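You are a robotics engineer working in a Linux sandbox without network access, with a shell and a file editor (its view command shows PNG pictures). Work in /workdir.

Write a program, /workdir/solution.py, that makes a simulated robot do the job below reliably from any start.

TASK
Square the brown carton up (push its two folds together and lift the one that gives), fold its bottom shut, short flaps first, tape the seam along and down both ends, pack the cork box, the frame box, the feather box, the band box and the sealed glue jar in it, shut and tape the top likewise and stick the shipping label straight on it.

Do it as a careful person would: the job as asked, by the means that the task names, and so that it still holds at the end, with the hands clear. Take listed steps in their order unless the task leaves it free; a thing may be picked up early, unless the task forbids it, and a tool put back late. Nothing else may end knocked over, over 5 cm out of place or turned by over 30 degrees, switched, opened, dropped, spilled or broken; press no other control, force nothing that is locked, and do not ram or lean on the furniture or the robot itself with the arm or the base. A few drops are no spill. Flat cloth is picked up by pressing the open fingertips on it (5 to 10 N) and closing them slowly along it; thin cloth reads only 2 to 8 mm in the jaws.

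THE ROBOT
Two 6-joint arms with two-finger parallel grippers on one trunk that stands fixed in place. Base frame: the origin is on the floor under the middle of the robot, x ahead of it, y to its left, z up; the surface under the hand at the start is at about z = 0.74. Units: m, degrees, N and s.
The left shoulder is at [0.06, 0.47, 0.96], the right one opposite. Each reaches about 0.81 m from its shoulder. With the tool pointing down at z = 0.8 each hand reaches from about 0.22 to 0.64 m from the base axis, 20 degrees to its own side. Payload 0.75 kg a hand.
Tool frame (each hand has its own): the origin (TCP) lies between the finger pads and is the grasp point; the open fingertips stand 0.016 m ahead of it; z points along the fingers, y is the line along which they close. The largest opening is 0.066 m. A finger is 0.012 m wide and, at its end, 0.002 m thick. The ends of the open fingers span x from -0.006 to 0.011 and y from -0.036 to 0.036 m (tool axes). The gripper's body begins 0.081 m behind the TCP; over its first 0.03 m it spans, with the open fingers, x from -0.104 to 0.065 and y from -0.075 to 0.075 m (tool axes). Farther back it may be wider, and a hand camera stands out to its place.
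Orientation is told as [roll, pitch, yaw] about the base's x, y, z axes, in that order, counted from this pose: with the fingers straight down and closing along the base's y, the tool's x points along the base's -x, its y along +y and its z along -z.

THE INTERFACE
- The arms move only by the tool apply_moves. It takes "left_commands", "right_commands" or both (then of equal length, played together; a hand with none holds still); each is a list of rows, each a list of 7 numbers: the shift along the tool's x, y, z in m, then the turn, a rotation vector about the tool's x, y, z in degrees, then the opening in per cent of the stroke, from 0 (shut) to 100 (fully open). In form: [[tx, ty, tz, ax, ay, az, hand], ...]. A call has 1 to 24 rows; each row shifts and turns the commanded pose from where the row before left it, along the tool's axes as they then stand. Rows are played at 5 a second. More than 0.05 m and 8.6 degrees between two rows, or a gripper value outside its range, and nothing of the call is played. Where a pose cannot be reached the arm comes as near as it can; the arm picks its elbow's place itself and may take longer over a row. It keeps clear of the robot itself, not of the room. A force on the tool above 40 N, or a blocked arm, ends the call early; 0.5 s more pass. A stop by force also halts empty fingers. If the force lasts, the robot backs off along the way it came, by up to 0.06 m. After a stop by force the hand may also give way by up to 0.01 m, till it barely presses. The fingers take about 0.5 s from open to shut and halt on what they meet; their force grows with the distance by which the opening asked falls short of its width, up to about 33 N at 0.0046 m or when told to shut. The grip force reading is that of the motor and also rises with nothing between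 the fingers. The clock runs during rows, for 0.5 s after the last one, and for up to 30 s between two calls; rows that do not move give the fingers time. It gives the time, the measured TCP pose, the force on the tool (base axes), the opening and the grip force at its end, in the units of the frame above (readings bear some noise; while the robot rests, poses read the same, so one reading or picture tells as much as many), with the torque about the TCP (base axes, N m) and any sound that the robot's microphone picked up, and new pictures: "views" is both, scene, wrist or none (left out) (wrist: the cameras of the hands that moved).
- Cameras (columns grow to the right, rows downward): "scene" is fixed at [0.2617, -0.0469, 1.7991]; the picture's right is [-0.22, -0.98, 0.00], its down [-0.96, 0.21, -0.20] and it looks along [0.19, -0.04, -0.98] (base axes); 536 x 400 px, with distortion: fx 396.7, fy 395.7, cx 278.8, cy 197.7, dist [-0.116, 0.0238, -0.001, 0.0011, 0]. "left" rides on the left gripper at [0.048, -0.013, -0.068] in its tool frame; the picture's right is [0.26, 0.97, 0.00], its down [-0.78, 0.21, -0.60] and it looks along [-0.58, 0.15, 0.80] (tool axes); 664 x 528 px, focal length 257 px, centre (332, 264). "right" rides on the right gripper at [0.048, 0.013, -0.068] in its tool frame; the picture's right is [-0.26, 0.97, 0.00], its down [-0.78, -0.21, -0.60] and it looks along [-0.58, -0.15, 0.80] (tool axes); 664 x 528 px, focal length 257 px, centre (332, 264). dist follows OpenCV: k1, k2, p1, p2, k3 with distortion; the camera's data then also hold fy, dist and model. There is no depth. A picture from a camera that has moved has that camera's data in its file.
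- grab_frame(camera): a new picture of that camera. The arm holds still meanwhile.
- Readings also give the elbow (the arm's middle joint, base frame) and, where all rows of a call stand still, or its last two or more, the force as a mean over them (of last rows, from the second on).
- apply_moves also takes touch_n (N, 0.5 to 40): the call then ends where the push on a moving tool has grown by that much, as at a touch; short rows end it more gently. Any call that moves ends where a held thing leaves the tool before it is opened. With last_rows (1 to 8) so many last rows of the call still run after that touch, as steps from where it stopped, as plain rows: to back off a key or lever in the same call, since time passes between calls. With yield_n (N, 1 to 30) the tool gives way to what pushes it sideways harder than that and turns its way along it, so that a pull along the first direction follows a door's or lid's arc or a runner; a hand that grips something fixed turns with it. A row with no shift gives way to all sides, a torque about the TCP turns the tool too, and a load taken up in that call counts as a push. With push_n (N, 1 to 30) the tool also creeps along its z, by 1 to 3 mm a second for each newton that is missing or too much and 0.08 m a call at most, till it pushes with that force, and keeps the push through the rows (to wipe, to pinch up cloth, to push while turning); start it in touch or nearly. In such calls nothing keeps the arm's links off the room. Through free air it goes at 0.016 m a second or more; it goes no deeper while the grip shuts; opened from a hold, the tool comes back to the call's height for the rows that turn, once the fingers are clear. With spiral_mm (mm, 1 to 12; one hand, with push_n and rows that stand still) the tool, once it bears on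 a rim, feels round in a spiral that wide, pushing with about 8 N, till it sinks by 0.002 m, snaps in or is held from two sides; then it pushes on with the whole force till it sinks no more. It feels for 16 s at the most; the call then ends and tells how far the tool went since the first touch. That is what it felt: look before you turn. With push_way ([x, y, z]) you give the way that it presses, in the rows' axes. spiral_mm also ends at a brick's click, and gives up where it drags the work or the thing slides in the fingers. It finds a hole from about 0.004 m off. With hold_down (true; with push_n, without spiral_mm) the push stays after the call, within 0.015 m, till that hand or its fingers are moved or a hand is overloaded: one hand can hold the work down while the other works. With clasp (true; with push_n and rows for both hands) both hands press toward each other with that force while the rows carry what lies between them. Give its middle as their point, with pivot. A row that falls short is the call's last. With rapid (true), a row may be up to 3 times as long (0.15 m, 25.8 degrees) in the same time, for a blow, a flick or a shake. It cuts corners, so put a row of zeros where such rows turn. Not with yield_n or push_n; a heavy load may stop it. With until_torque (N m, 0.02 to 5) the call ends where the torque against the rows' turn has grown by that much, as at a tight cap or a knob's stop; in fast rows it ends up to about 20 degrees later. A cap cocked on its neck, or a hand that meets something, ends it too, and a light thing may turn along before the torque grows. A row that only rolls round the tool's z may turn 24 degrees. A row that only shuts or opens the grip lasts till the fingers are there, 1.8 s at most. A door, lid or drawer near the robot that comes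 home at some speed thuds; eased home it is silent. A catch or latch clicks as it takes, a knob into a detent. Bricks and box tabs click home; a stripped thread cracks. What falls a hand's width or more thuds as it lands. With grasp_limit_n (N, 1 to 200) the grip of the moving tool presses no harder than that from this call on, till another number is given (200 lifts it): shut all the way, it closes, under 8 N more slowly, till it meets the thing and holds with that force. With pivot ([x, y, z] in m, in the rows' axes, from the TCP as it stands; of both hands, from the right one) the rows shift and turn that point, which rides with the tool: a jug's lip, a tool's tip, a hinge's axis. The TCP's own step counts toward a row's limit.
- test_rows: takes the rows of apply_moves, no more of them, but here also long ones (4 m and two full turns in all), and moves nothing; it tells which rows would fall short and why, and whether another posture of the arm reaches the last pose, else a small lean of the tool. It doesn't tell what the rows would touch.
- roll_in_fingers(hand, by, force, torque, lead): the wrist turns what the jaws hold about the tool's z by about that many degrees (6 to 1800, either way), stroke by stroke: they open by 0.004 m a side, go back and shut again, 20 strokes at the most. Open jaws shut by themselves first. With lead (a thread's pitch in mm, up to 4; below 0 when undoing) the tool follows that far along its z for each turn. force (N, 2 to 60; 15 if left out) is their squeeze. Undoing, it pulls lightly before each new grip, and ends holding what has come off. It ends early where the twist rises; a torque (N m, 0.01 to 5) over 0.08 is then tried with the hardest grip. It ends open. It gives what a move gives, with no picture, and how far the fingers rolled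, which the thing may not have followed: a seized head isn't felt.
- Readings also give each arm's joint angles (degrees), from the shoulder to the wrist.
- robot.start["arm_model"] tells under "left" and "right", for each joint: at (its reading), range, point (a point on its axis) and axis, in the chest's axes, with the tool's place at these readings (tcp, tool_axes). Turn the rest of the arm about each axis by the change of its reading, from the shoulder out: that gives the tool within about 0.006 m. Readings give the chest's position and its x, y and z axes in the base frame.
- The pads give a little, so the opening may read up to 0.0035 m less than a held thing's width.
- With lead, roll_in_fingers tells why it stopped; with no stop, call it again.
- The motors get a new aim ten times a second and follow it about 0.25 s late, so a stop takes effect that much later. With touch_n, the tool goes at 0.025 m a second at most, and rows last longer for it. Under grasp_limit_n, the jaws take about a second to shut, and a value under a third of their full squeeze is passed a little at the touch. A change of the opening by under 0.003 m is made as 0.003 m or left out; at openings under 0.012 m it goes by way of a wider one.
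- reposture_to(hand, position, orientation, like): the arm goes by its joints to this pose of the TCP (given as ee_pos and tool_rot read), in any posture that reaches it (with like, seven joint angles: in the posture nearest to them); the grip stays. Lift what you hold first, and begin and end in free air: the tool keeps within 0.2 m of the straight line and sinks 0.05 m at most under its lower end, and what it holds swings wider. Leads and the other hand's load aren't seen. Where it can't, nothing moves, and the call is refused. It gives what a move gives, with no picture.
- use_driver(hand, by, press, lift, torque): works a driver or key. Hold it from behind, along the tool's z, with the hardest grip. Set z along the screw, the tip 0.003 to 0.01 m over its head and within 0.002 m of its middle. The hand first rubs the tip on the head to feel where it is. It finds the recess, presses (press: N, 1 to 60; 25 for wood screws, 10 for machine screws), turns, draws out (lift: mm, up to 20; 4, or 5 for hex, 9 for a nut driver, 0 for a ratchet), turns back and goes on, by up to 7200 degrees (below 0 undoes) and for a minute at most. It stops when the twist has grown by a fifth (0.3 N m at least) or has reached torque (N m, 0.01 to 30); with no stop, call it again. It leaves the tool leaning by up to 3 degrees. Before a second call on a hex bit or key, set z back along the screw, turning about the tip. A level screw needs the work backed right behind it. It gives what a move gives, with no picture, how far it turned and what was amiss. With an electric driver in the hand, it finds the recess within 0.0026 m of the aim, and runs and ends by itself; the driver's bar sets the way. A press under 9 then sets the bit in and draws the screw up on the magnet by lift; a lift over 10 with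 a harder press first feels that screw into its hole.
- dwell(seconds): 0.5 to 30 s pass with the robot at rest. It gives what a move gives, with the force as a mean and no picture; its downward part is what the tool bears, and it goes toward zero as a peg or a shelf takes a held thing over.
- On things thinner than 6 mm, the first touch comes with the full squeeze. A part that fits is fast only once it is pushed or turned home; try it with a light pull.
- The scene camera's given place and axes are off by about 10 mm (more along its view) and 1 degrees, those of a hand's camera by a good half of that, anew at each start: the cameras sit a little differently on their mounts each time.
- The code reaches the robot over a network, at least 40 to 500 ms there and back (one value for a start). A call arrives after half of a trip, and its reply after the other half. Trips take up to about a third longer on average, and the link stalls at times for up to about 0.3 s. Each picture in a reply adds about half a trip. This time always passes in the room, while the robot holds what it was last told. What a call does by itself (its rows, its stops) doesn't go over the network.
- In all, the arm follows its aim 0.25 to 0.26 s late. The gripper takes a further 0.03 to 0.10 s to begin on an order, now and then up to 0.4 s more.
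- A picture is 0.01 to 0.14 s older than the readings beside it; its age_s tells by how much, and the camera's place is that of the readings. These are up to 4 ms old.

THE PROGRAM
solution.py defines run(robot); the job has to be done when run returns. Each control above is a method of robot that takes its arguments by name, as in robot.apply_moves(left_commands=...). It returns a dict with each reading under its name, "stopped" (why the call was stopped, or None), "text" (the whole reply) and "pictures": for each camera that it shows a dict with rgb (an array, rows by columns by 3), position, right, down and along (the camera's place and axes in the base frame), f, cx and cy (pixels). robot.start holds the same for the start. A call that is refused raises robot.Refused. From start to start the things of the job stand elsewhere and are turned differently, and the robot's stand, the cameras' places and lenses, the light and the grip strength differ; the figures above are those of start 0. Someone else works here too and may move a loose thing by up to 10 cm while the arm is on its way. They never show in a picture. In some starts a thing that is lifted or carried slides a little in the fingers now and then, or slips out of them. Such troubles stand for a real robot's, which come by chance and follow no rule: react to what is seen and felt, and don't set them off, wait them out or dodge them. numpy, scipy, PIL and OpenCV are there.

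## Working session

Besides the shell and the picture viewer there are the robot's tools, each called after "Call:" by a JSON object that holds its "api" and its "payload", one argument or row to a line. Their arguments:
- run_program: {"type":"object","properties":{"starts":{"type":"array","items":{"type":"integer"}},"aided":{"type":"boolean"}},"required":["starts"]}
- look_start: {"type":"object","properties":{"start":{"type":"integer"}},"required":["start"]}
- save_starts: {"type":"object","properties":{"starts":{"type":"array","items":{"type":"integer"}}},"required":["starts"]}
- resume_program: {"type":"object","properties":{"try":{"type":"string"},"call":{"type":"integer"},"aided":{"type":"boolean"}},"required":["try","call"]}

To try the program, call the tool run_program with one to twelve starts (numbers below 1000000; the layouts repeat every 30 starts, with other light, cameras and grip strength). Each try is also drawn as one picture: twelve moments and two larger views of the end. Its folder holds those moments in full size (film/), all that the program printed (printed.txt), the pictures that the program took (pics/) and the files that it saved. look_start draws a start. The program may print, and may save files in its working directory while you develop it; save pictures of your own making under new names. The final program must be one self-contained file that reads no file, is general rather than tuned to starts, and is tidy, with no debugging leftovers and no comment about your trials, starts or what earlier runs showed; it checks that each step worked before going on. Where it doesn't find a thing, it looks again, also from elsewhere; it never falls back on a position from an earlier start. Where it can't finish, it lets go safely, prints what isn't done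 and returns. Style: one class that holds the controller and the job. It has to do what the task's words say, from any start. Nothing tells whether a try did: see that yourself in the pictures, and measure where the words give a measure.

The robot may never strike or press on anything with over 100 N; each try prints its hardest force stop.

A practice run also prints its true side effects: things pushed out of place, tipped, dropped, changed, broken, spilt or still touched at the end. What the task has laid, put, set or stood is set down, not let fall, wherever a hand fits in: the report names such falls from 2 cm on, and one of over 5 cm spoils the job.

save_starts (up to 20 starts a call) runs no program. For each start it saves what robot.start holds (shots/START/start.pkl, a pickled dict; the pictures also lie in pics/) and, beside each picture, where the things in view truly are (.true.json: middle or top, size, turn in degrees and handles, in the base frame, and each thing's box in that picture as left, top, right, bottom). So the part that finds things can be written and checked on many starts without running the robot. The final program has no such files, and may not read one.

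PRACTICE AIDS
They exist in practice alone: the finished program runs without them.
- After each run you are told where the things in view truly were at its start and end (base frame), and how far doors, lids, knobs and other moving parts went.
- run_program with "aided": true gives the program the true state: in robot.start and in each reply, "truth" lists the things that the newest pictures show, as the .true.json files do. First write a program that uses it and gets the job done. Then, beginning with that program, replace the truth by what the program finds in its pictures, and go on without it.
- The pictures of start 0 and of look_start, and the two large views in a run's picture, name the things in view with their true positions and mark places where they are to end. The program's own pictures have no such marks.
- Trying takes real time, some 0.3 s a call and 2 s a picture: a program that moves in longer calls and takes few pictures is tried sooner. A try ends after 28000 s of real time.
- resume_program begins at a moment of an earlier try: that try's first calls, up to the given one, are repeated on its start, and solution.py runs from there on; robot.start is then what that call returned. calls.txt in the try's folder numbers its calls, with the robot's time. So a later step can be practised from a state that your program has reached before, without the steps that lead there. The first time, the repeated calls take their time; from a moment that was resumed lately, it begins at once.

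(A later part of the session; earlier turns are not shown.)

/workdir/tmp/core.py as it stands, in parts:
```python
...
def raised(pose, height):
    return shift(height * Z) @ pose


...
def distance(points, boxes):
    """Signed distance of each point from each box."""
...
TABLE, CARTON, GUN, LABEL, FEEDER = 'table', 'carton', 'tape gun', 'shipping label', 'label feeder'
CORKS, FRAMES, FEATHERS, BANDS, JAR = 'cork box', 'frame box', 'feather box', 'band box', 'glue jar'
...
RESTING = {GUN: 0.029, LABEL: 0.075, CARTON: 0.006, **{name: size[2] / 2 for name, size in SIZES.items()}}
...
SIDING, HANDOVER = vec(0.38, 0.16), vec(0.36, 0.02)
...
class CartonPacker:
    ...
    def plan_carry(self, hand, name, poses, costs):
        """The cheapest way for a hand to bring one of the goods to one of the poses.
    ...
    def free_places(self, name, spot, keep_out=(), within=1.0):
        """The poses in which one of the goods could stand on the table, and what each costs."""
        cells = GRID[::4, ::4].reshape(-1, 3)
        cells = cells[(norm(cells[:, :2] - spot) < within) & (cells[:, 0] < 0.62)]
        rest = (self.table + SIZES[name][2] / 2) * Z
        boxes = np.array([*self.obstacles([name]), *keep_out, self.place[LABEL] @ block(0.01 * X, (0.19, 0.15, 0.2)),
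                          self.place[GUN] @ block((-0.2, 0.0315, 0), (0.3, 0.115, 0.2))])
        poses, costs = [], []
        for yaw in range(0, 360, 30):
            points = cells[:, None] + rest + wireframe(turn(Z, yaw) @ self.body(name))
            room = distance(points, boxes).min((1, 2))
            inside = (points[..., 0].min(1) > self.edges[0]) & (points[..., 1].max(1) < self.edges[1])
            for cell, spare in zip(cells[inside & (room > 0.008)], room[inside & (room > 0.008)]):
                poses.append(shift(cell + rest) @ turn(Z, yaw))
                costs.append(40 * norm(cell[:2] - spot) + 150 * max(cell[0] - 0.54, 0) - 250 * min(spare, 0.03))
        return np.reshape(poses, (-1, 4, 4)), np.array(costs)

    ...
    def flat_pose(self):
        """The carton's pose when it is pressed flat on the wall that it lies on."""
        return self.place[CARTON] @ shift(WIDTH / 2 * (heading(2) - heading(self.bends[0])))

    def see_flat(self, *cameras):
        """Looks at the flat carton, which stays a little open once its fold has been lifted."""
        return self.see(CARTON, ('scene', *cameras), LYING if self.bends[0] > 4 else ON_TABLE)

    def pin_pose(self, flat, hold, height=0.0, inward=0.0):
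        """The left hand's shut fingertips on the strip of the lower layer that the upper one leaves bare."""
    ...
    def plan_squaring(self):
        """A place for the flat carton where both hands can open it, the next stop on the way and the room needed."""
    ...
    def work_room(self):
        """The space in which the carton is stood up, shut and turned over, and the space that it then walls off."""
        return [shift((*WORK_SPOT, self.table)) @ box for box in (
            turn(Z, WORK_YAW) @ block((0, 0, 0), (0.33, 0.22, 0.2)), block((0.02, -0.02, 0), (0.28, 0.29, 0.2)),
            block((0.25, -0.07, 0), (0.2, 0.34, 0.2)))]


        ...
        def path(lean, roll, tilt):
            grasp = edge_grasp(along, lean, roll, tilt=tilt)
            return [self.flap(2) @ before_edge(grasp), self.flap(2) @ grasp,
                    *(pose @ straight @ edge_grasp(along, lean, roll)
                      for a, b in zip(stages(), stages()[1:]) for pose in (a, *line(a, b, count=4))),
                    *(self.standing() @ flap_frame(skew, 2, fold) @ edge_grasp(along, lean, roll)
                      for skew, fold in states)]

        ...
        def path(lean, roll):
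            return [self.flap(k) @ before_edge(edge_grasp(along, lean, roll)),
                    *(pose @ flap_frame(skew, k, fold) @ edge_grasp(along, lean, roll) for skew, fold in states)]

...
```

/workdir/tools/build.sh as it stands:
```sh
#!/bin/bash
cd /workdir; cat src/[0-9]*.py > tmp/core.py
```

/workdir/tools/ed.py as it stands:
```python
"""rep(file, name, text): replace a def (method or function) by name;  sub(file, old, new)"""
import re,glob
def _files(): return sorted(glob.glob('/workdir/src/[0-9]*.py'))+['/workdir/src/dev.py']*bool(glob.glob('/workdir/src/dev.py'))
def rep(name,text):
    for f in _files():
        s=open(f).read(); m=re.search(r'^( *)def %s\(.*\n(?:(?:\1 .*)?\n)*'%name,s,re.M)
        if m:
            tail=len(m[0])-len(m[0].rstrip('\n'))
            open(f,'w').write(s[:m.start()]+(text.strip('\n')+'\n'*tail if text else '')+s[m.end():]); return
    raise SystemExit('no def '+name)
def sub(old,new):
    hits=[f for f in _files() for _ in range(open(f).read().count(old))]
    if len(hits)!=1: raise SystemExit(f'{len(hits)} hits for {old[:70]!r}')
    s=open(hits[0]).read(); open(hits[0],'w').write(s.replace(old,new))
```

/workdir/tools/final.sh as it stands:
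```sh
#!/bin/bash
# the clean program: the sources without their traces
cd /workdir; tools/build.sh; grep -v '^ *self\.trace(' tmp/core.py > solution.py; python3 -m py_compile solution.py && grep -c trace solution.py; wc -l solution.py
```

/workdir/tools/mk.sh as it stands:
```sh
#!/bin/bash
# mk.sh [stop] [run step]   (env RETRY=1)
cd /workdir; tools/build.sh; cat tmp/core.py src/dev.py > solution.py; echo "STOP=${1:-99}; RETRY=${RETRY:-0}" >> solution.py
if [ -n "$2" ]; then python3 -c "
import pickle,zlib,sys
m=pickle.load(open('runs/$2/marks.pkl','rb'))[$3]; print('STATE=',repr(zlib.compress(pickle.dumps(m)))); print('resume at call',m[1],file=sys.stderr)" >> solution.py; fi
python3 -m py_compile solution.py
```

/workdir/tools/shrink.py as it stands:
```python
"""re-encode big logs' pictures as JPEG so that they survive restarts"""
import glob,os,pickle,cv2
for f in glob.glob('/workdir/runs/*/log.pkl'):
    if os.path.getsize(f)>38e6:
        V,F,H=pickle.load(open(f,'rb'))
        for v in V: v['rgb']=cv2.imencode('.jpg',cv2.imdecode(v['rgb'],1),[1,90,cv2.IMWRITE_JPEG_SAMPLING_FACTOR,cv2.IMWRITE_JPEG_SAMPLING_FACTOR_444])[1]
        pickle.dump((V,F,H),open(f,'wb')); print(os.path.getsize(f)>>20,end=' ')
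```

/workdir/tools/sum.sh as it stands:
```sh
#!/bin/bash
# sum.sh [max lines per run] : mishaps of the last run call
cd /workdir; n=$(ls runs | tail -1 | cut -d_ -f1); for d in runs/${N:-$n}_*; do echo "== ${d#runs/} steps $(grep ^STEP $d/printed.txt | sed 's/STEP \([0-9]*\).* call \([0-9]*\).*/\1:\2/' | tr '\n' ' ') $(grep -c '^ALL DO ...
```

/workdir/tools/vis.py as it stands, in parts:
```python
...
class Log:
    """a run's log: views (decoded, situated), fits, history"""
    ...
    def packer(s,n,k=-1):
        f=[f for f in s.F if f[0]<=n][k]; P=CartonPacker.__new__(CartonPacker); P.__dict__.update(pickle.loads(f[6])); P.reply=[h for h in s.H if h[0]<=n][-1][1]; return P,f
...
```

```bash
cd /workdir && python3 - <<'E'
import sys; sys.path.insert(0,'tools')
from ed import *
sub('''            room = distance(points, boxes).min((1, 2))
''','''            room = np.min([distance(points, box[None]).min((1, 2)) for box in boxes], 0)
''')
sub('''        """Looks at the flat carton, which stays a little open once its fold has been lifted."""
''','''        """Looks at the flat carton, which stays a little open once its fold has been lifted."""
        if self.bends[0] < 25:
            self.place[CARTON] = raised(self.place[CARTON], self.table + RESTING[CARTON] - self.flat_pose()[2, 3])
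''')
E
tools/build.sh; cat > tmp/mem.py <<'E'
import sys,re,resource; sys.path.insert(0,'/workdir/tools')
from vis import *
M=lambda t:print(t,resource.getrusage(0).ru_maxrss>>10,round(time.process_time(),1))
L=Log('121_start237'); P,f=L.packer(61); del L; P.trace=lambda *a:0; M('load')
t,s,room=P.plan_squaring(); M('plan')
poses,costs=P.free_places(CORKS,SIDING,[*room,*P.work_room()]); M('free'); print(len(poses))
for h in HANDS: P.plan_carry(h,CORKS,poses,costs); M('carry')
poses,costs=P.free_places(CORKS,SIDING); M('free'); print(len(poses))
for h in HANDS: P.plan_carry(h,CORKS,poses,costs); M('carry')
E
python3 tmp/mem.py
```

```text
load 120 0.7
plan 122 13.0
free 122 17.5
848
carry 122 17.6
carry 122 17.7
free 122 20.9
1444
carry 122 21.0
carry 122 21.1
```

```bash
cd /workdir && python3 tools/shrink.py >/dev/null 2>&1; RETRY=1 tools/mk.sh
```

```text
(no output)
```

Call:
{"api": "run_program", "payload": {
  "starts": [255,204,205,207,208,210,211,212,214,215],
  "aided": true
}}

```text
start 255: the program ran to its end; ended at 1969 s after 783 calls; force stops 0; side effects: none; picture: runs/122_start255/film.png
truly, at the start (base frame, m): brown carton middle [0.501, -0.216, 0.742], turned -78.0 degrees; cork box middle [0.399, 0.009, 0.753], turned 63.0 degrees; brown carton inside top [0.458, -0.225, 0.818], turned -78.0 degrees; frame box middle [0.516, 0.007, 0.76], turned -82.0 degrees; feather box middle [0.366, 0.134, 0.755], turned -48.0 degrees; band box middle [0.465, 0.191, 0.754], turned 111.0 degrees; sealed glue jar middle [0.578, 0.212, 0.759], turned -71.0 degrees; shipping label middle [0.603, 0.091, 0.815], turned -94.0 degrees; brown carton left bottom flap middle [0.412, -0.204, 0.748], turned to 0.0 degrees (shut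 90.0, open 0.0); brown carton front bottom flap middle [0.415, -0.234, 0.742], turned to 0.0 degrees (shut 90.0, open 0.0); brown carton left wall middle [0.495, -0.186, 0.748], turned to 2.0 degrees (shut 90.0, open 0.0); brown carton back bottom flap middle [0.445, -0.381, 0.751], turned to 0.0 degrees (shut 90.0, open 0.0); brown carton left top flap middle [0.578, -0.169, 0.748], turned to 0.0 degrees (shut 90.0, open 0.0); label feeder middle [0.629, 0.089, 0.777], turned -94.0 degrees; brown carton front top flap middle [0.588, -0.198, 0.742], turned to 0.0 degrees (shut 90.0, open 0.0); brown carton back wall middle [0.532, -0.362, 0.751], turned to 178.0 degrees (shut 90.0, open 0.0)
truly, at the end (base frame, m): brown carton middle [0.438, -0.076, 0.792], turned -41.0 degrees; shipping label middle [0.408, -0.111, 0.845], turned -130.0 degrees; glued skirt middle [0.405, -0.808, 0.781], turned 90.0 degrees; glued skirt middle [0.495, -0.808, 0.781], turned 90.0 degrees; red tape gun middle [0.552, -0.644, 0.769], turned 6.0 degrees; glued skirt middle [0.45, -0.892, 0.781], turned 90.0 degrees; glued skirt middle [0.585, -0.808, 0.781], turned 90.0 degrees
truly, parts that move: brown carton left bottom flap turns from 90 (shut) to 0 (open) degrees: 0 at the start, 0 to 152 on the way, 89.8 at the end; brown carton front bottom flap turns from 90 (shut) to 0 (open) degrees: 0 at the start, -26.6 to 90.6 on the way, 90.3 at the end; brown carton left wall turns from 90 (shut) to 0 (open) degrees: 2 at the start, 2 to 135 on the way, 90.1 at the end; brown carton back bottom flap turns from 90 (shut) to 0 (open) degrees: 0 at the start, -27.2 to 90.6 on the way, 90 at the end; brown carton left top flap turns from 90 (shut) to 0 (open) degrees: 0 at the start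, 0 to 148.3 on the way, 91.1 at the end; brown carton front top flap turns from 90 (shut) to 0 (open) degrees: 0 at the start, -52 to 90.4 on the way, 90.4 at the end; brown carton back wall turns from 90 (shut) to 0 (open) degrees: 178 at the start, 45 to 178 on the way, 89.9 at the end; brown carton back top flap turns from 90 (shut) to 0 (open) degrees: 0 at the start, -57.7 to 90.4 on the way, 90.2 at the end

start 204: the program ran to its end; ended at 1799 s after 762 calls; force stops 0; side effects: none; picture: runs/122_start204/film.png
truly, at the start (base frame, m): brown carton middle [0.447, -0.197, 0.742], turned -61.0 degrees; cork box middle [0.515, 0.241, 0.753], turned 98.0 degrees; brown carton inside top [0.408, -0.218, 0.819], turned -61.0 degrees; frame box middle [0.504, 0.078, 0.76], turned 116.0 degrees; feather box middle [0.322, 0.239, 0.755], turned -69.0 degrees; band box middle [0.617, -0.09, 0.754], turned 140.0 degrees; sealed glue jar middle [0.386, 0.127, 0.759], turned 74.0 degrees; shipping label middle [0.616, 0.062, 0.815], turned -100.0 degrees; brown carton left bottom flap middle [0.358, -0.212, 0.748], turned to 0.0 degrees (shut 90.0, open 0.0); brown carton front bottom flap middle [0.369, -0.24, 0.742], turned to -0.0 degrees (shut 90.0, open 0.0); brown carton left wall middle [0.432, -0.17, 0.748], turned to 2.0 degrees (shut 90.0, open 0.0); brown carton left top flap middle [0.507, -0.129, 0.748], turned to 0.0 degrees (shut 90.0, open 0.0); label feeder middle [0.641, 0.057, 0.777], turned -100.0 degrees; brown carton front top flap middle [0.525, -0.154, 0.742], turned to -0.0 degrees (shut 90.0, open 0.0); brown carton back bottom flap middle [0.442, -0.371, 0.751], turned to 0.0 degrees (shut 90.0, open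 0.0); brown carton back wall middle [0.52, -0.328, 0.751], turned to 178.0 degrees (shut 90.0, open 0.0)
truly, at the end (base frame, m): brown carton middle [0.439, -0.073, 0.792], turned -41.0 degrees; shipping label middle [0.41, -0.113, 0.845], turned -131.0 degrees; glued skirt middle [0.355, -0.758, 0.781], turned 90.0 degrees; red tape gun middle [0.466, -0.596, 0.769], turned 12.0 degrees; glued skirt middle [0.445, -0.758, 0.781], turned 90.0 degrees; glued skirt middle [0.4, -0.842, 0.781], turned 90.0 degrees; glued skirt middle [0.535, -0.758, 0.781], turned 90.0 degrees; glued skirt middle [0.49, -0.842, 0.781], turned 90.0 degrees; blank cork middle [0.335, -0.934, 0.757], turned -90.0 degrees
truly, parts that move: brown carton left bottom flap turns from 90 (shut) to 0 (open) degrees: 0 at the start, 0 to 149.9 on the way, 89.7 at the end; brown carton front bottom flap turns from 90 (shut) to 0 (open) degrees: -0 at the start, -26.5 to 90.4 on the way, 90.1 at the end; brown carton left wall turns from 90 (shut) to 0 (open) degrees: 2 at the start, 2 to 135 on the way, 88 at the end; brown carton left top flap turns from 90 (shut) to 0 (open) degrees: 0 at the start, 0 to 147.1 on the way, 90.1 at the end; brown carton front top flap turns from 90 (shut) to 0 (open) degrees: -0 at the start, -54.4 to 90.4 on the way, 90.4 at the end; brown carton back bottom flap turns from 90 (shut) to 0 (open) degrees: 0 at the start, -26.5 to 90.4 on the way, 90 at the end; brown carton back wall turns from 90 (shut) to 0 (open) degrees: 178 at the start, 45 to 178 on the way, 92 at the end; brown carton back top flap turns from 90 (shut) to 0 (open) degrees: 0 at the start, -55.6 to 90.3 on the way, 90.2 at the end

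start 205: the program ran to its end; ended at 1765 s after 742 calls; force stops 0; side effects: none; picture: runs/122_start205/film.png
truly, at the start (base frame, m): brown carton middle [0.429, -0.1, 0.742], turned -102.0 degrees; cork box middle [0.323, 0.092, 0.753], turned -88.0 degrees; brown carton inside top [0.385, -0.091, 0.819], turned -102.0 degrees; frame box middle [0.454, 0.101, 0.76], turned 160.0 degrees; feather box middle [0.294, 0.206, 0.755], turned -91.0 degrees; band box middle [0.424, 0.228, 0.754], turned 51.0 degrees; sealed glue jar middle [0.547, 0.245, 0.759], turned -71.0 degrees; shipping label middle [0.618, 0.107, 0.815], turned -92.0 degrees; brown carton left bottom flap middle [0.352, -0.053, 0.748], turned to 0.0 degrees (shut 90.0, open 0.0); brown carton front bottom flap middle [0.342, -0.082, 0.742], turned to -0.0 degrees (shut 90.0, open 0.0); brown carton left wall middle [0.435, -0.071, 0.748], turned to 2.0 degrees (shut 90.0, open 0.0); brown carton back bottom flap middle [0.311, -0.228, 0.751], turned to 0.0 degrees (shut 90.0, open 0.0); brown carton back wall middle [0.398, -0.247, 0.751], turned to 178.0 degrees (shut 90.0, open 0.0); brown carton left top flap middle [0.518, -0.089, 0.748], turned to 0.0 degrees (shut 90.0, open 0.0); brown carton front top flap middle [0.516, -0.119, 0.742], turned to -0.0 degrees (shut 90.0, open 0.0); brown carton back top flap middle [0.485, -0.265, 0.751], turned to 0.0 degrees (shut 90.0, open 0.0)
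truly, at the end (base frame, m): brown carton middle [0.438, -0.074, 0.792], turned -41.0 degrees; shipping label middle [0.409, -0.109, 0.845], turned -131.0 degrees; glued skirt middle [0.355, -0.758, 0.781], turned 90.0 degrees; glued skirt middle [0.445, -0.758, 0.781], turned 90.0 degrees; glued skirt middle [0.4, -0.842, 0.781], turned 90.0 degrees; red tape gun middle [0.52, -0.569, 0.769], turned 0.0 degrees; glued skirt middle [0.535, -0.758, 0.781], turned 90.0 degrees; glued skirt middle [0.49, -0.842, 0.781], turned 90.0 degrees; blank cork middle [0.335, -0.934, 0.757], turned -90.0 degrees
truly, parts that move: brown carton left bottom flap turns from 90 (shut) to 0 (open) degrees: 0 at the start, 0 to 151.4 on the way, 89.7 at the end; brown carton front bottom flap turns from 90 (shut) to 0 (open) degrees: -0 at the start, -27.3 to 90.4 on the way, 90.1 at the end; brown carton left wall turns from 90 (shut) to 0 (open) degrees: 2 at the start, 2 to 135 on the way, 87.9 at the end; brown carton back bottom flap turns from 90 (shut) to 0 (open) degrees: 0 at the start, -27 to 90.4 on the way, 90 at the end; brown carton back wall turns from 90 (shut) to 0 (open) degrees: 178 at the start, 45 to 178 on the way, 92.1 at the end; brown carton left top flap turns from 90 (shut) to 0 (open) degrees: 0 at the start, 0 to 149.4 on the way, 90.1 at the end; brown carton front top flap turns from 90 (shut) to 0 (open) degrees: -0 at the start, -54.5 to 90.4 on the way, 90.3 at the end; brown carton back top flap turns from 90 (shut) to 0 (open) degrees: 0 at the start, -55.5 to 90.4 on the way, 90.2 at the end

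start 207: the program ran to its end; ended at 2112 s after 797 calls; force stops 0; side effects: none; picture: runs/122_start207/film.png
truly, at the start (base frame, m): brown carton middle [0.413, -0.229, 0.742], turned -99.0 degrees; cork box middle [0.323, 0.012, 0.753], turned -65.0 degrees; brown carton inside top [0.369, -0.222, 0.818], turned -99.0 degrees; frame box middle [0.439, -0.022, 0.76], turned -129.0 degrees; feather box middle [0.35, 0.142, 0.755], turned 118.0 degrees; band box middle [0.515, 0.17, 0.754], turned 125.0 degrees; sealed glue jar middle [0.582, -0.082, 0.759], turned -67.0 degrees; shipping label middle [0.61, 0.062, 0.815], turned -93.0 degrees; brown carton left wall middle [0.417, -0.199, 0.748], turned to 2.0 degrees (shut 90.0, open 0.0); brown carton back wall middle [0.389, -0.377, 0.751], turned to 178.0 degrees (shut 90.0, open 0.0); brown carton front top flap middle [0.5, -0.243, 0.742], turned to 0.0 degrees (shut 90.0, open 0.0); brown carton left top flap middle [0.501, -0.213, 0.748], turned to 0.0 degrees (shut 90.0, open 0.0); brown carton front bottom flap middle [0.325, -0.215, 0.742], turned to 0.0 degrees (shut 90.0, open 0.0); brown carton left bottom flap middle [0.333, -0.186, 0.748], turned to 0.0 degrees (shut 90.0, open 0.0); brown carton back top flap middle [0.477, -0.391, 0.751], turned to 0.0 degrees (shut 90.0, open 0.0); brown carton back bottom flap middle [0.302, -0.364, 0.751], turned to 0.0 degrees (shut 90.0, open 0.0)
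truly, at the end (base frame, m): brown carton middle [0.437, -0.071, 0.792], turned -40.0 degrees; shipping label middle [0.41, -0.109, 0.845], turned -131.0 degrees; glued skirt middle [0.355, -0.808, 0.781], turned 90.0 degrees; red tape gun middle [0.473, -0.657, 0.769], turned 1.0 degrees; glued skirt middle [0.445, -0.808, 0.781], turned 90.0 degrees; glued skirt middle [0.4, -0.892, 0.781], turned 90.0 degrees; glued skirt middle [0.535, -0.808, 0.781], turned 90.0 degrees; glued skirt middle [0.49, -0.892, 0.781], turned 90.0 degrees
truly, parts that move: brown carton left wall turns from 90 (shut) to 0 (open) degrees: 2 at the start, 2 to 135 on the way, 87.6 at the end; brown carton back wall turns from 90 (shut) to 0 (open) degrees: 178 at the start, 45 to 178 on the way, 92.4 at the end; brown carton front top flap turns from 90 (shut) to 0 (open) degrees: 0 at the start, -52 to 90.4 on the way, 90.4 at the end; brown carton left top flap turns from 90 (shut) to 0 (open) degrees: 0 at the start, 0 to 151.1 on the way, 90.5 at the end; brown carton front bottom flap turns from 90 (shut) to 0 (open) degrees: 0 at the start, -26.7 to 90.4 on the way, 90.2 at the end; brown carton left bottom flap turns from 90 (shut) to 0 (open) degrees: 0 at the start, 0 to 153.9 on the way, 89.7 at the end; brown carton back top flap turns from 90 (shut) to 0 (open) degrees: 0 at the start, -57.3 to 90.4 on the way, 90.2 at the end; brown carton back bottom flap turns from 90 (shut) to 0 (open) degrees: 0 at the start, -27.8 to 90.4 on the way, 90 at the end

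start 208: the program ran to its end; ended at 2001 s after 828 calls; force stops 0; side effects: none; picture: runs/122_start208/film.png
truly, at the start (base frame, m): brown carton middle [0.358, -0.115, 0.742], turned -76.0 degrees; cork box middle [0.48, 0.233, 0.753], turned 31.0 degrees; brown carton inside top [0.315, -0.126, 0.819], turned -76.0 degrees; frame box middle [0.376, 0.088, 0.76], turned -139.0 degrees; feather box middle [0.348, 0.324, 0.755], turned 172.0 degrees; band box middle [0.291, 0.222, 0.754], turned -73.0 degrees; sealed glue jar middle [0.584, 0.3, 0.759], turned -39.0 degrees; shipping label middle [0.481, 0.095, 0.815], turned -89.0 degrees; brown carton left bottom flap middle [0.268, -0.107, 0.748], turned to 0.0 degrees (shut 90.0, open 0.0); brown carton front bottom flap middle [0.272, -0.137, 0.742], turned to -0.0 degrees (shut 90.0, open 0.0); brown carton left wall middle [0.351, -0.086, 0.748], turned to 2.0 degrees (shut 90.0, open 0.0); label feeder middle [0.507, 0.095, 0.777], turned -89.0 degrees; brown carton left top flap middle [0.433, -0.064, 0.748], turned to 0.0 degrees (shut 90.0, open 0.0); brown carton back bottom flap middle [0.31, -0.282, 0.751], turned to 0.0 degrees (shut 90.0, open 0.0); brown carton front top flap middle [0.444, -0.093, 0.742], turned to -0.0 degrees (shut 90.0, open 0.0); brown carton back wall middle [0.396, -0.26, 0.751], turned to 178.0 degrees (shut 90.0, open 0.0)
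truly, at the end (base frame, m): shipping label middle [0.399, -0.101, 0.845], turned -130.0 degrees; glued skirt middle [0.305, -0.708, 0.781], turned 90.0 degrees; glued skirt middle [0.395, -0.708, 0.781], turned 90.0 degrees; red tape gun middle [0.405, -0.507, 0.769], turned 26.0 degrees; glued skirt middle [0.35, -0.792, 0.781], turned 90.0 degrees; glued skirt middle [0.485, -0.708, 0.781], turned 90.0 degrees; glued skirt middle [0.44, -0.792, 0.781], turned 90.0 degrees; blank cork middle [0.285, -0.884, 0.757], turned -90.0 degrees; blank cork middle [0.285, -0.932, 0.757], turned -90.0 degrees
truly, parts that move: brown carton left bottom flap turns from 90 (shut) to 0 (open) degrees: 0 at the start, 0 to 151.4 on the way, 89.7 at the end; brown carton front bottom flap turns from 90 (shut) to 0 (open) degrees: -0 at the start, -27.5 to 90.6 on the way, 90.2 at the end; brown carton left wall turns from 90 (shut) to 0 (open) degrees: 2 at the start, 2 to 135 on the way, 89.5 at the end; brown carton left top flap turns from 90 (shut) to 0 (open) degrees: 0 at the start, -0.1 to 152.9 on the way, 93 at the end; brown carton back bottom flap turns from 90 (shut) to 0 (open) degrees: 0 at the start, -25.9 to 90.5 on the way, 90 at the end; brown carton front top flap turns from 90 (shut) to 0 (open) degrees: -0 at the start, -54.4 to 90.5 on the way, 90.5 at the end; brown carton back wall turns from 90 (shut) to 0 (open) degrees: 178 at the start, 45 to 178 on the way, 90.5 at the end; brown carton back top flap turns from 90 (shut) to 0 (open) degrees: 0 at the start, -55.4 to 90.5 on the way, 90.3 at the end

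start 210: the program ran to its end; ended at 2277 s after 892 calls; force stops 0; side effects: none; picture: runs/122_start210/film.png
truly, at the start (base frame, m): brown carton middle [0.39, -0.174, 0.742], turned -68.0 degrees; cork box middle [0.325, 0.031, 0.753], turned 174.0 degrees; brown carton inside top [0.348, -0.191, 0.818], turned -68.0 degrees; frame box middle [0.448, 0.032, 0.76], turned 171.0 degrees; feather box middle [0.336, 0.216, 0.755], turned 150.0 degrees; band box middle [0.481, 0.24, 0.754], turned 179.0 degrees; sealed glue jar middle [0.467, 0.149, 0.759], turned -27.0 degrees; shipping label middle [0.568, 0.125, 0.815], turned -110.0 degrees; brown carton left bottom flap middle [0.3, -0.178, 0.748], turned to 0.0 degrees (shut 90.0, open 0.0); brown carton left wall middle [0.378, -0.146, 0.748], turned to 2.0 degrees (shut 90.0, open 0.0); brown carton front bottom flap middle [0.307, -0.208, 0.742], turned to 0.0 degrees (shut 90.0, open 0.0); brown carton left top flap middle [0.457, -0.115, 0.748], turned to 0.0 degrees (shut 90.0, open 0.0); brown carton front top flap middle [0.472, -0.141, 0.742], turned to 0.0 degrees (shut 90.0, open 0.0); label feeder middle [0.593, 0.116, 0.777], turned -110.0 degrees; brown carton back bottom flap middle [0.363, -0.347, 0.751], turned to 0.0 degrees (shut 90.0, open 0.0); brown carton back wall middle [0.446, -0.313, 0.751], turned to 178.0 degrees (shut 90.0, open 0.0)
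truly, at the end (base frame, m): brown carton middle [0.432, -0.061, 0.792], turned -38.0 degrees; shipping label middle [0.405, -0.1, 0.845], turned -129.0 degrees; glued skirt middle [0.355, -0.758, 0.781], turned 90.0 degrees; glued skirt middle [0.445, -0.758, 0.781], turned 90.0 degrees; red tape gun middle [0.48, -0.521, 0.769], turned 10.0 degrees; glued skirt middle [0.4, -0.842, 0.781], turned 90.0 degrees; glued skirt middle [0.535, -0.758, 0.781], turned 90.0 degrees; glued skirt middle [0.49, -0.842, 0.781], turned 90.0 degrees; blank cork middle [0.335, -0.934, 0.757], turned -90.0 degrees
truly, parts that move: brown carton left bottom flap turns from 90 (shut) to 0 (open) degrees: 0 at the start, 0 to 151.9 on the way, 89.7 at the end; brown carton left wall turns from 90 (shut) to 0 (open) degrees: 2 at the start, 2 to 135 on the way, 89.1 at the end; brown carton front bottom flap turns from 90 (shut) to 0 (open) degrees: 0 at the start, -26.8 to 90.5 on the way, 90.2 at the end; brown carton left top flap turns from 90 (shut) to 0 (open) degrees: 0 at the start, 0 to 146.7 on the way, 90.4 at the end; brown carton front top flap turns from 90 (shut) to 0 (open) degrees: 0 at the start, -50.4 to 90.4 on the way, 90.4 at the end; brown carton back bottom flap turns from 90 (shut) to 0 (open) degrees: 0 at the start, -22.9 to 90.5 on the way, 90 at the end; brown carton back wall turns from 90 (shut) to 0 (open) degrees: 178 at the start, 45 to 178 on the way, 90.9 at the end; brown carton back top flap turns from 90 (shut) to 0 (open) degrees: 0 at the start, -53.7 to 90.4 on the way, 90.2 at the end

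start 211: the program ran to its end; ended at 2087 s after 898 calls; force stops 0; side effects: none; picture: runs/122_start211/film.png
truly, at the start (base frame, m): brown carton middle [0.366, -0.122, 0.742], turned -66.0 degrees; cork box middle [0.325, 0.057, 0.753], turned 11.0 degrees; brown carton inside top [0.326, -0.14, 0.819], turned -66.0 degrees; frame box middle [0.497, -0.009, 0.76], turned -84.0 degrees; feather box middle [0.337, 0.171, 0.755], turned -24.0 degrees; band box middle [0.548, 0.165, 0.754], turned 45.0 degrees; sealed glue jar middle [0.578, 0.259, 0.759], turned 69.0 degrees; shipping label middle [0.594, -0.06, 0.815], turned -71.0 degrees; brown carton left bottom flap middle [0.277, -0.129, 0.748], turned to 0.0 degrees (shut 90.0, open 0.0); brown carton left wall middle [0.354, -0.094, 0.748], turned to 2.0 degrees (shut 90.0, open 0.0); brown carton front bottom flap middle [0.285, -0.158, 0.742], turned to -0.0 degrees (shut 90.0, open 0.0); brown carton left top flap middle [0.432, -0.06, 0.748], turned to 0.0 degrees (shut 90.0, open 0.0); brown carton back bottom flap middle [0.346, -0.295, 0.751], turned to 0.0 degrees (shut 90.0, open 0.0); brown carton back wall middle [0.427, -0.259, 0.751], turned to 178.0 degrees (shut 90.0, open 0.0); brown carton front top flap middle [0.448, -0.086, 0.742], turned to -0.0 degrees (shut 90.0, open 0.0); brown carton back top flap middle [0.508, -0.223, 0.751], turned to 0.0 degrees (shut 90.0, open 0.0)
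truly, at the end (base frame, m): brown carton middle [0.412, -0.094, 0.792], turned -41.0 degrees; shipping label middle [0.382, -0.128, 0.845], turned -131.0 degrees; glued skirt middle [0.355, -0.758, 0.781], turned 90.0 degrees; glued skirt middle [0.445, -0.758, 0.781], turned 90.0 degrees; red tape gun middle [0.489, -0.532, 0.769], turned 3.0 degrees; glued skirt middle [0.4, -0.842, 0.781], turned 90.0 degrees; glued skirt middle [0.535, -0.758, 0.781], turned 90.0 degrees; glued skirt middle [0.49, -0.842, 0.781], turned 90.0 degrees; blank cork middle [0.335, -0.934, 0.757], turned -90.0 degrees
truly, parts that move: brown carton left bottom flap turns from 90 (shut) to 0 (open) degrees: 0 at the start, 0 to 156.1 on the way, 89.8 at the end; brown carton left wall turns from 90 (shut) to 0 (open) degrees: 2 at the start, 2 to 135 on the way, 89.8 at the end; brown carton front bottom flap turns from 90 (shut) to 0 (open) degrees: -0 at the start, -26.3 to 90.8 on the way, 90.4 at the end; brown carton left top flap turns from 90 (shut) to 0 (open) degrees: 0 at the start, 0 to 147.2 on the way, 90.5 at the end; brown carton back bottom flap turns from 90 (shut) to 0 (open) degrees: 0 at the start, -27.8 to 90.7 on the way, 90.1 at the end; brown carton back wall turns from 90 (shut) to 0 (open) degrees: 178 at the start, 45 to 178 on the way, 90.2 at the end; brown carton front top flap turns from 90 (shut) to 0 (open) degrees: -0 at the start, -50.9 to 90.4 on the way, 90.4 at the end; brown carton back top flap turns from 90 (shut) to 0 (open) degrees: 0 at the start, -57.5 to 90.4 on the way, 90.2 at the end

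start 212: the program ran to its end; ended at 2074 s after 855 calls; force stops 0; side effects: none; picture: runs/122_start212/film.png
truly, at the start (base frame, m): cork box middle [0.315, -0.019, 0.753], turned 105.0 degrees; brown carton inside top [0.382, -0.233, 0.819], turned -80.0 degrees; frame box middle [0.448, 0.025, 0.76], turned -137.0 degrees; feather box middle [0.309, 0.166, 0.755], turned 13.0 degrees; band box middle [0.439, 0.146, 0.754], turned 162.0 degrees; sealed glue jar middle [0.653, 0.133, 0.759], turned 17.0 degrees; shipping label middle [0.591, -0.012, 0.815], turned -72.0 degrees; brown carton left bottom flap middle [0.337, -0.211, 0.748], turned to 0.0 degrees (shut 90.0, open 0.0); brown carton front bottom flap middle [0.338, -0.241, 0.742], turned to -0.0 degrees (shut 90.0, open 0.0); brown carton left wall middle [0.42, -0.196, 0.748], turned to 2.0 degrees (shut 90.0, open 0.0); brown carton back bottom flap middle [0.366, -0.389, 0.751], turned to 0.0 degrees (shut 90.0, open 0.0); brown carton back wall middle [0.453, -0.373, 0.751], turned to 178.0 degrees (shut 90.0, open 0.0); brown carton left top flap middle [0.504, -0.18, 0.748], turned to 0.0 degrees (shut 90.0, open 0.0); brown carton front top flap middle [0.513, -0.209, 0.742], turned to -0.0 degrees (shut 90.0, open 0.0); brown carton back top flap middle [0.54, -0.357, 0.751], turned to 0.0 degrees (shut 90.0, open 0.0); red tape gun middle [0.533, -0.545, 0.769], turned 13.0 degrees
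truly, at the end (base frame, m): brown carton middle [0.43, -0.07, 0.792], turned -39.0 degrees; shipping label middle [0.404, -0.107, 0.845], turned -130.0 degrees; glued skirt middle [0.355, -0.808, 0.781], turned 90.0 degrees; glued skirt middle [0.445, -0.808, 0.781], turned 90.0 degrees; red tape gun middle [0.537, -0.549, 0.769], turned 12.0 degrees; glued skirt middle [0.4, -0.892, 0.781], turned 90.0 degrees; glued skirt middle [0.535, -0.808, 0.781], turned 90.0 degrees; glued skirt middle [0.49, -0.892, 0.781], turned 90.0 degrees
truly, parts that move: brown carton left bottom flap turns from 90 (shut) to 0 (open) degrees: 0 at the start, 0 to 151 on the way, 89.7 at the end; brown carton front bottom flap turns from 90 (shut) to 0 (open) degrees: -0 at the start, -28.5 to 90.4 on the way, 90 at the end; brown carton left wall turns from 90 (shut) to 0 (open) degrees: 2 at the start, 2 to 135 on the way, 87.9 at the end; brown carton back bottom flap turns from 90 (shut) to 0 (open) degrees: 0 at the start, -25.8 to 90.3 on the way, 90 at the end; brown carton back wall turns from 90 (shut) to 0 (open) degrees: 178 at the start, 45 to 178 on the way, 92.1 at the end; brown carton left top flap turns from 90 (shut) to 0 (open) degrees: 0 at the start, 0 to 147.5 on the way, 90.1 at the end; brown carton front top flap turns from 90 (shut) to 0 (open) degrees: -0 at the start, -54.5 to 90.4 on the way, 90.3 at the end; brown carton back top flap turns from 90 (shut) to 0 (open) degrees: 0 at the start, -55.3 to 90.4 on the way, 90.2 at the end

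start 214: the program ran to its end; ended at 1963 s after 787 calls; force stops 0; side effects: none; picture: runs/122_start214/film.png
truly, at the start (base frame, m): brown carton middle [0.507, -0.167, 0.742], turned -82.0 degrees; cork box middle [0.429, 0.009, 0.753], turned -23.0 degrees; brown carton inside top [0.463, -0.173, 0.819], turned -82.0 degrees; frame box middle [0.488, 0.123, 0.76], turned 100.0 degrees; feather box middle [0.372, 0.248, 0.755], turned -13.0 degrees; band box middle [0.343, 0.168, 0.754], turned 171.0 degrees; sealed glue jar middle [0.486, 0.215, 0.759], turned -90.0 degrees; shipping label middle [0.656, 0.084, 0.815], turned -69.0 degrees; brown carton left bottom flap middle [0.419, -0.149, 0.748], turned to 0.0 degrees (shut 90.0, open 0.0); brown carton front bottom flap middle [0.419, -0.179, 0.742], turned to -0.0 degrees (shut 90.0, open 0.0); brown carton left wall middle [0.503, -0.137, 0.748], turned to 2.0 degrees (shut 90.0, open 0.0); brown carton back bottom flap middle [0.439, -0.328, 0.751], turned to 0.0 degrees (shut 90.0, open 0.0); brown carton back wall middle [0.527, -0.316, 0.751], turned to 178.0 degrees (shut 90.0, open 0.0); brown carton left top flap middle [0.587, -0.126, 0.748], turned to 0.0 degrees (shut 90.0, open 0.0); brown carton front top flap middle [0.595, -0.155, 0.742], turned to -0.0 degrees (shut 90.0, open 0.0); label feeder middle [0.68, 0.094, 0.777], turned -69.0 degrees
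truly, at the end (base frame, m): brown carton middle [0.435, -0.072, 0.792], turned -40.0 degrees; shipping label middle [0.408, -0.108, 0.845], turned -130.0 degrees; glued skirt middle [0.405, -0.758, 0.781], turned 90.0 degrees; glued skirt middle [0.495, -0.758, 0.781], turned 90.0 degrees; glued skirt middle [0.585, -0.758, 0.781], turned 90.0 degrees; glued skirt middle [0.54, -0.842, 0.781], turned 90.0 degrees; red tape gun middle [0.595, -0.515, 0.769], turned -25.0 degrees; blank cork middle [0.385, -0.934, 0.757], turned -90.0 degrees
truly, parts that move: brown carton left bottom flap turns from 90 (shut) to 0 (open) degrees: 0 at the start, 0 to 155.2 on the way, 89.8 at the end; brown carton front bottom flap turns from 90 (shut) to 0 (open) degrees: -0 at the start, -27 to 90.9 on the way, 90.3 at the end; brown carton left wall turns from 90 (shut) to 0 (open) degrees: 2 at the start, 2 to 135 on the way, 89.5 at the end; brown carton back bottom flap turns from 90 (shut) to 0 (open) degrees: 0 at the start, -26.9 to 90.9 on the way, 90.1 at the end; brown carton back wall turns from 90 (shut) to 0 (open) degrees: 178 at the start, 45 to 178 on the way, 90.5 at the end; brown carton left top flap turns from 90 (shut) to 0 (open) degrees: 0 at the start, 0 to 151.4 on the way, 92.4 at the end; brown carton front top flap turns from 90 (shut) to 0 (open) degrees: -0 at the start, -54.2 to 90.5 on the way, 90.5 at the end; brown carton back top flap turns from 90 (shut) to 0 (open) degrees: 0 at the start, -56.9 to 90.5 on the way, 90.3 at the end

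start 215: the program ran to its end; ended at 1794 s after 793 calls; force stops 0; side effects: none; picture: runs/122_start215/film.png
truly, at the start (base frame, m): brown carton middle [0.445, -0.159, 0.742], turned -56.0 degrees; cork box middle [0.38, 0.075, 0.753], turned -28.0 degrees; brown carton inside top [0.408, -0.184, 0.819], turned -56.0 degrees; frame box middle [0.529, 0.122, 0.76], turned -176.0 degrees; feather box middle [0.35, 0.284, 0.755], turned -42.0 degrees; band box middle [0.549, 0.318, 0.754], turned -173.0 degrees; sealed glue jar middle [0.449, 0.304, 0.759], turned -24.0 degrees; shipping label middle [0.649, 0.206, 0.815], turned -103.0 degrees; brown carton left bottom flap middle [0.358, -0.182, 0.748], turned to 0.0 degrees (shut 90.0, open 0.0); brown carton left wall middle [0.428, -0.134, 0.748], turned to 2.0 degrees (shut 90.0, open 0.0); brown carton front bottom flap middle [0.372, -0.209, 0.742], turned to -0.0 degrees (shut 90.0, open 0.0); brown carton left top flap middle [0.499, -0.087, 0.748], turned to 0.0 degrees (shut 90.0, open 0.0); brown carton front top flap middle [0.519, -0.11, 0.742], turned to -0.0 degrees (shut 90.0, open 0.0); brown carton back bottom flap middle [0.455, -0.333, 0.751], turned to 0.0 degrees (shut 90.0, open 0.0); brown carton back wall middle [0.529, -0.284, 0.751], turned to 178.0 degrees (shut 90.0, open 0.0); brown carton back top flap middle [0.603, -0.234, 0.751], turned to 0.0 degrees (shut 90.0, open 0.0)
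truly, at the end (base frame, m): brown carton middle [0.431, -0.065, 0.792], turned -39.0 degrees; shipping label middle [0.403, -0.1, 0.845], turned -130.0 degrees; glued skirt middle [0.405, -0.708, 0.781], turned 90.0 degrees; glued skirt middle [0.495, -0.708, 0.781], turned 90.0 degrees; red tape gun middle [0.495, -0.535, 0.769], turned 12.0 degrees; glued skirt middle [0.45, -0.792, 0.781], turned 90.0 degrees; glued skirt middle [0.585, -0.708, 0.781], turned 90.0 degrees; glued skirt middle [0.54, -0.792, 0.781], turned 90.0 degrees; blank cork middle [0.385, -0.884, 0.757], turned -90.0 degrees
truly, parts that move: brown carton left bottom flap turns from 90 (shut) to 0 (open) degrees: 0 at the start, 0 to 154.1 on the way, 89.7 at the end; brown carton left wall turns from 90 (shut) to 0 (open) degrees: 2 at the start, 2 to 135 on the way, 89.4 at the end; brown carton front bottom flap turns from 90 (shut) to 0 (open) degrees: -0 at the start, -26.9 to 90.6 on the way, 90.3 at the end; brown carton left top flap turns from 90 (shut) to 0 (open) degrees: 0 at the start, 0 to 149 on the way, 90.6 at the end; brown carton front top flap turns from 90 (shut) to 0 (open) degrees: -0 at the start, -50.1 to 90.4 on the way, 90.4 at the end; brown carton back bottom flap turns from 90 (shut) to 0 (open) degrees: 0 at the start, -22 to 90.5 on the way, 90 at the end; brown carton back wall turns from 90 (shut) to 0 (open) degrees: 178 at the start, 45 to 178 on the way, 90.6 at the end; brown carton back top flap turns from 90 (shut) to 0 (open) degrees: 0 at the start, -51.9 to 90.4 on the way, 90.2 at the end
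```

```bash
cd /workdir; python3 tools/shrink.py >/dev/null 2>&1; N=122 tools/sum.sh 10; grep -h ^END runs/122_*/printed.txt | cut -c14-60 | tr '\n' ';'
```

```text
== 122_start204 steps 0:0 1:61 2:167 3:202 4:244 5:326 6:391 7:435 8:479 9:501 10:524 11:569 12:618 13:701 14:735  DONE
== 122_start205 steps 0:0 1:60 2:118 3:154 4:197 5:280 6:345 7:369 8:412 9:457 10:504 11:548 12:600 13:680 14:715  DONE
== 122_start207 steps 0:0 1:60 2:169 3:203 4:247 5:330 6:395 7:440 8:485 9:531 10:554 11:598 12:651 13:735 14:770  DONE
== 122_start208 steps 0:0 1:60 2:132 3:166 4:234 5:317 6:397 7:443 8:488 9:537 10:584 11:628 12:681 13:764 14:799  DONE
Mishap: a pose is out of reach.
  359 MISHAP turn_over:2213 stand_up:1657 take_flap:1623 trim:753 at 383,-70,820/108 nz0 err -1,-3,-1/-0.8 sq 90(93) bb90 rb91 r e0,0,0 F-1,-6,3
== 122_start210 steps 0:0 1:61 2:198 3:232 4:277 5:361 6:426 7:472 8:516 9:561 10:607 11:652 12:702 13:831 14:865  DONE
Mishap: the tape gun has slid in the fingers.
  744 MISHAP seal:2132 lay_tape:2087 tape_far_end:2028 sight_gun:2022 at 391,-127,794/-39 nz90 err -1,0,1/-1.0 sq 89(91) lt90 bt90 ft90 rt90 l e-1,-2,2 F1,-4,23 r e-1,-0,-4 F1,1,-1
== 122_start211 steps 0:0 1:61 2:213 3:248 4:314 5:399 6:465 7:510 8:554 9:599 10:645 11:689 12:741 13:823 14:867  DONE
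== 122_start212 steps 0:0 1:60 2:164 3:199 4:242 5:325 6:412 7:456 8:500 9:545 10:609 11:653 12:703 13:786 14:824  DONE
== 122_start214 steps 0:0 1:60 2:127 3:163 4:207 5:291 6:357 7:401 8:445 9:490 10:538 11:582 12:636 13:719 14:757  DONE
== 122_start215 steps 0:0 1:61 2:121 3:157 4:201 5:305 6:371 7:415 8:459 9:506 10:551 11:595 12:647 13:730 14:766  DONE
== 122_start255 steps 0:0 1:60 2:162 3:197 4:238 5:319 6:384 7:407 8:451 9:496 10:543 11:589 12:638 13:722 14:756  DONE
cpu 169 pics 261 MB 283 gripN 29.8;cpu 137 pics 248 MB 281 gripN 33.7;cpu 138 pics 267 MB 279 gripN 33.9;cpu 148 pics 279 MB 280 gripN 33.6;cpu 208 pics 304 MB 299 gripN 24.9;cpu 210 pics 304 MB 276 gripN 33.8;cpu 156 pics 291 MB 278 gripN 30.7;cpu 131 pics 259 MB 284 gripN 32.8;cpu 153 pics 271 MB 280 gripN 21.8;cpu 157 pics 264 MB 284 gripN 33.8;
```

```bash
cd /workdir && tools/final.sh; python3 tools/lint.py | tail; wc solution.py; grep -n "trace\|truth\|pickle\|open(" solution.py | head; awk 'length>120' solution.py | wc -l; cp solution.py old/final_123.py
```

```text
0
2465 solution.py
long []
unused var search score 1084
unused var search score 1087
['def footprint(parts, colour, pose, radius=64):', 'inside = footprint(parts, colour, turn(Z, yaw) @ stance)', "print(f'While clearing the {hand} hand: {trouble}.')", "print(f'Mishap: {trouble}.')", 'print(f\'Gave up, because {trouble}. Not done: {", ".join(what for what, _ in steps[k:])}.\')', "print('The carton is packed, taped and labelled.')"]
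  2465  15456 130182 solution.py
0
```

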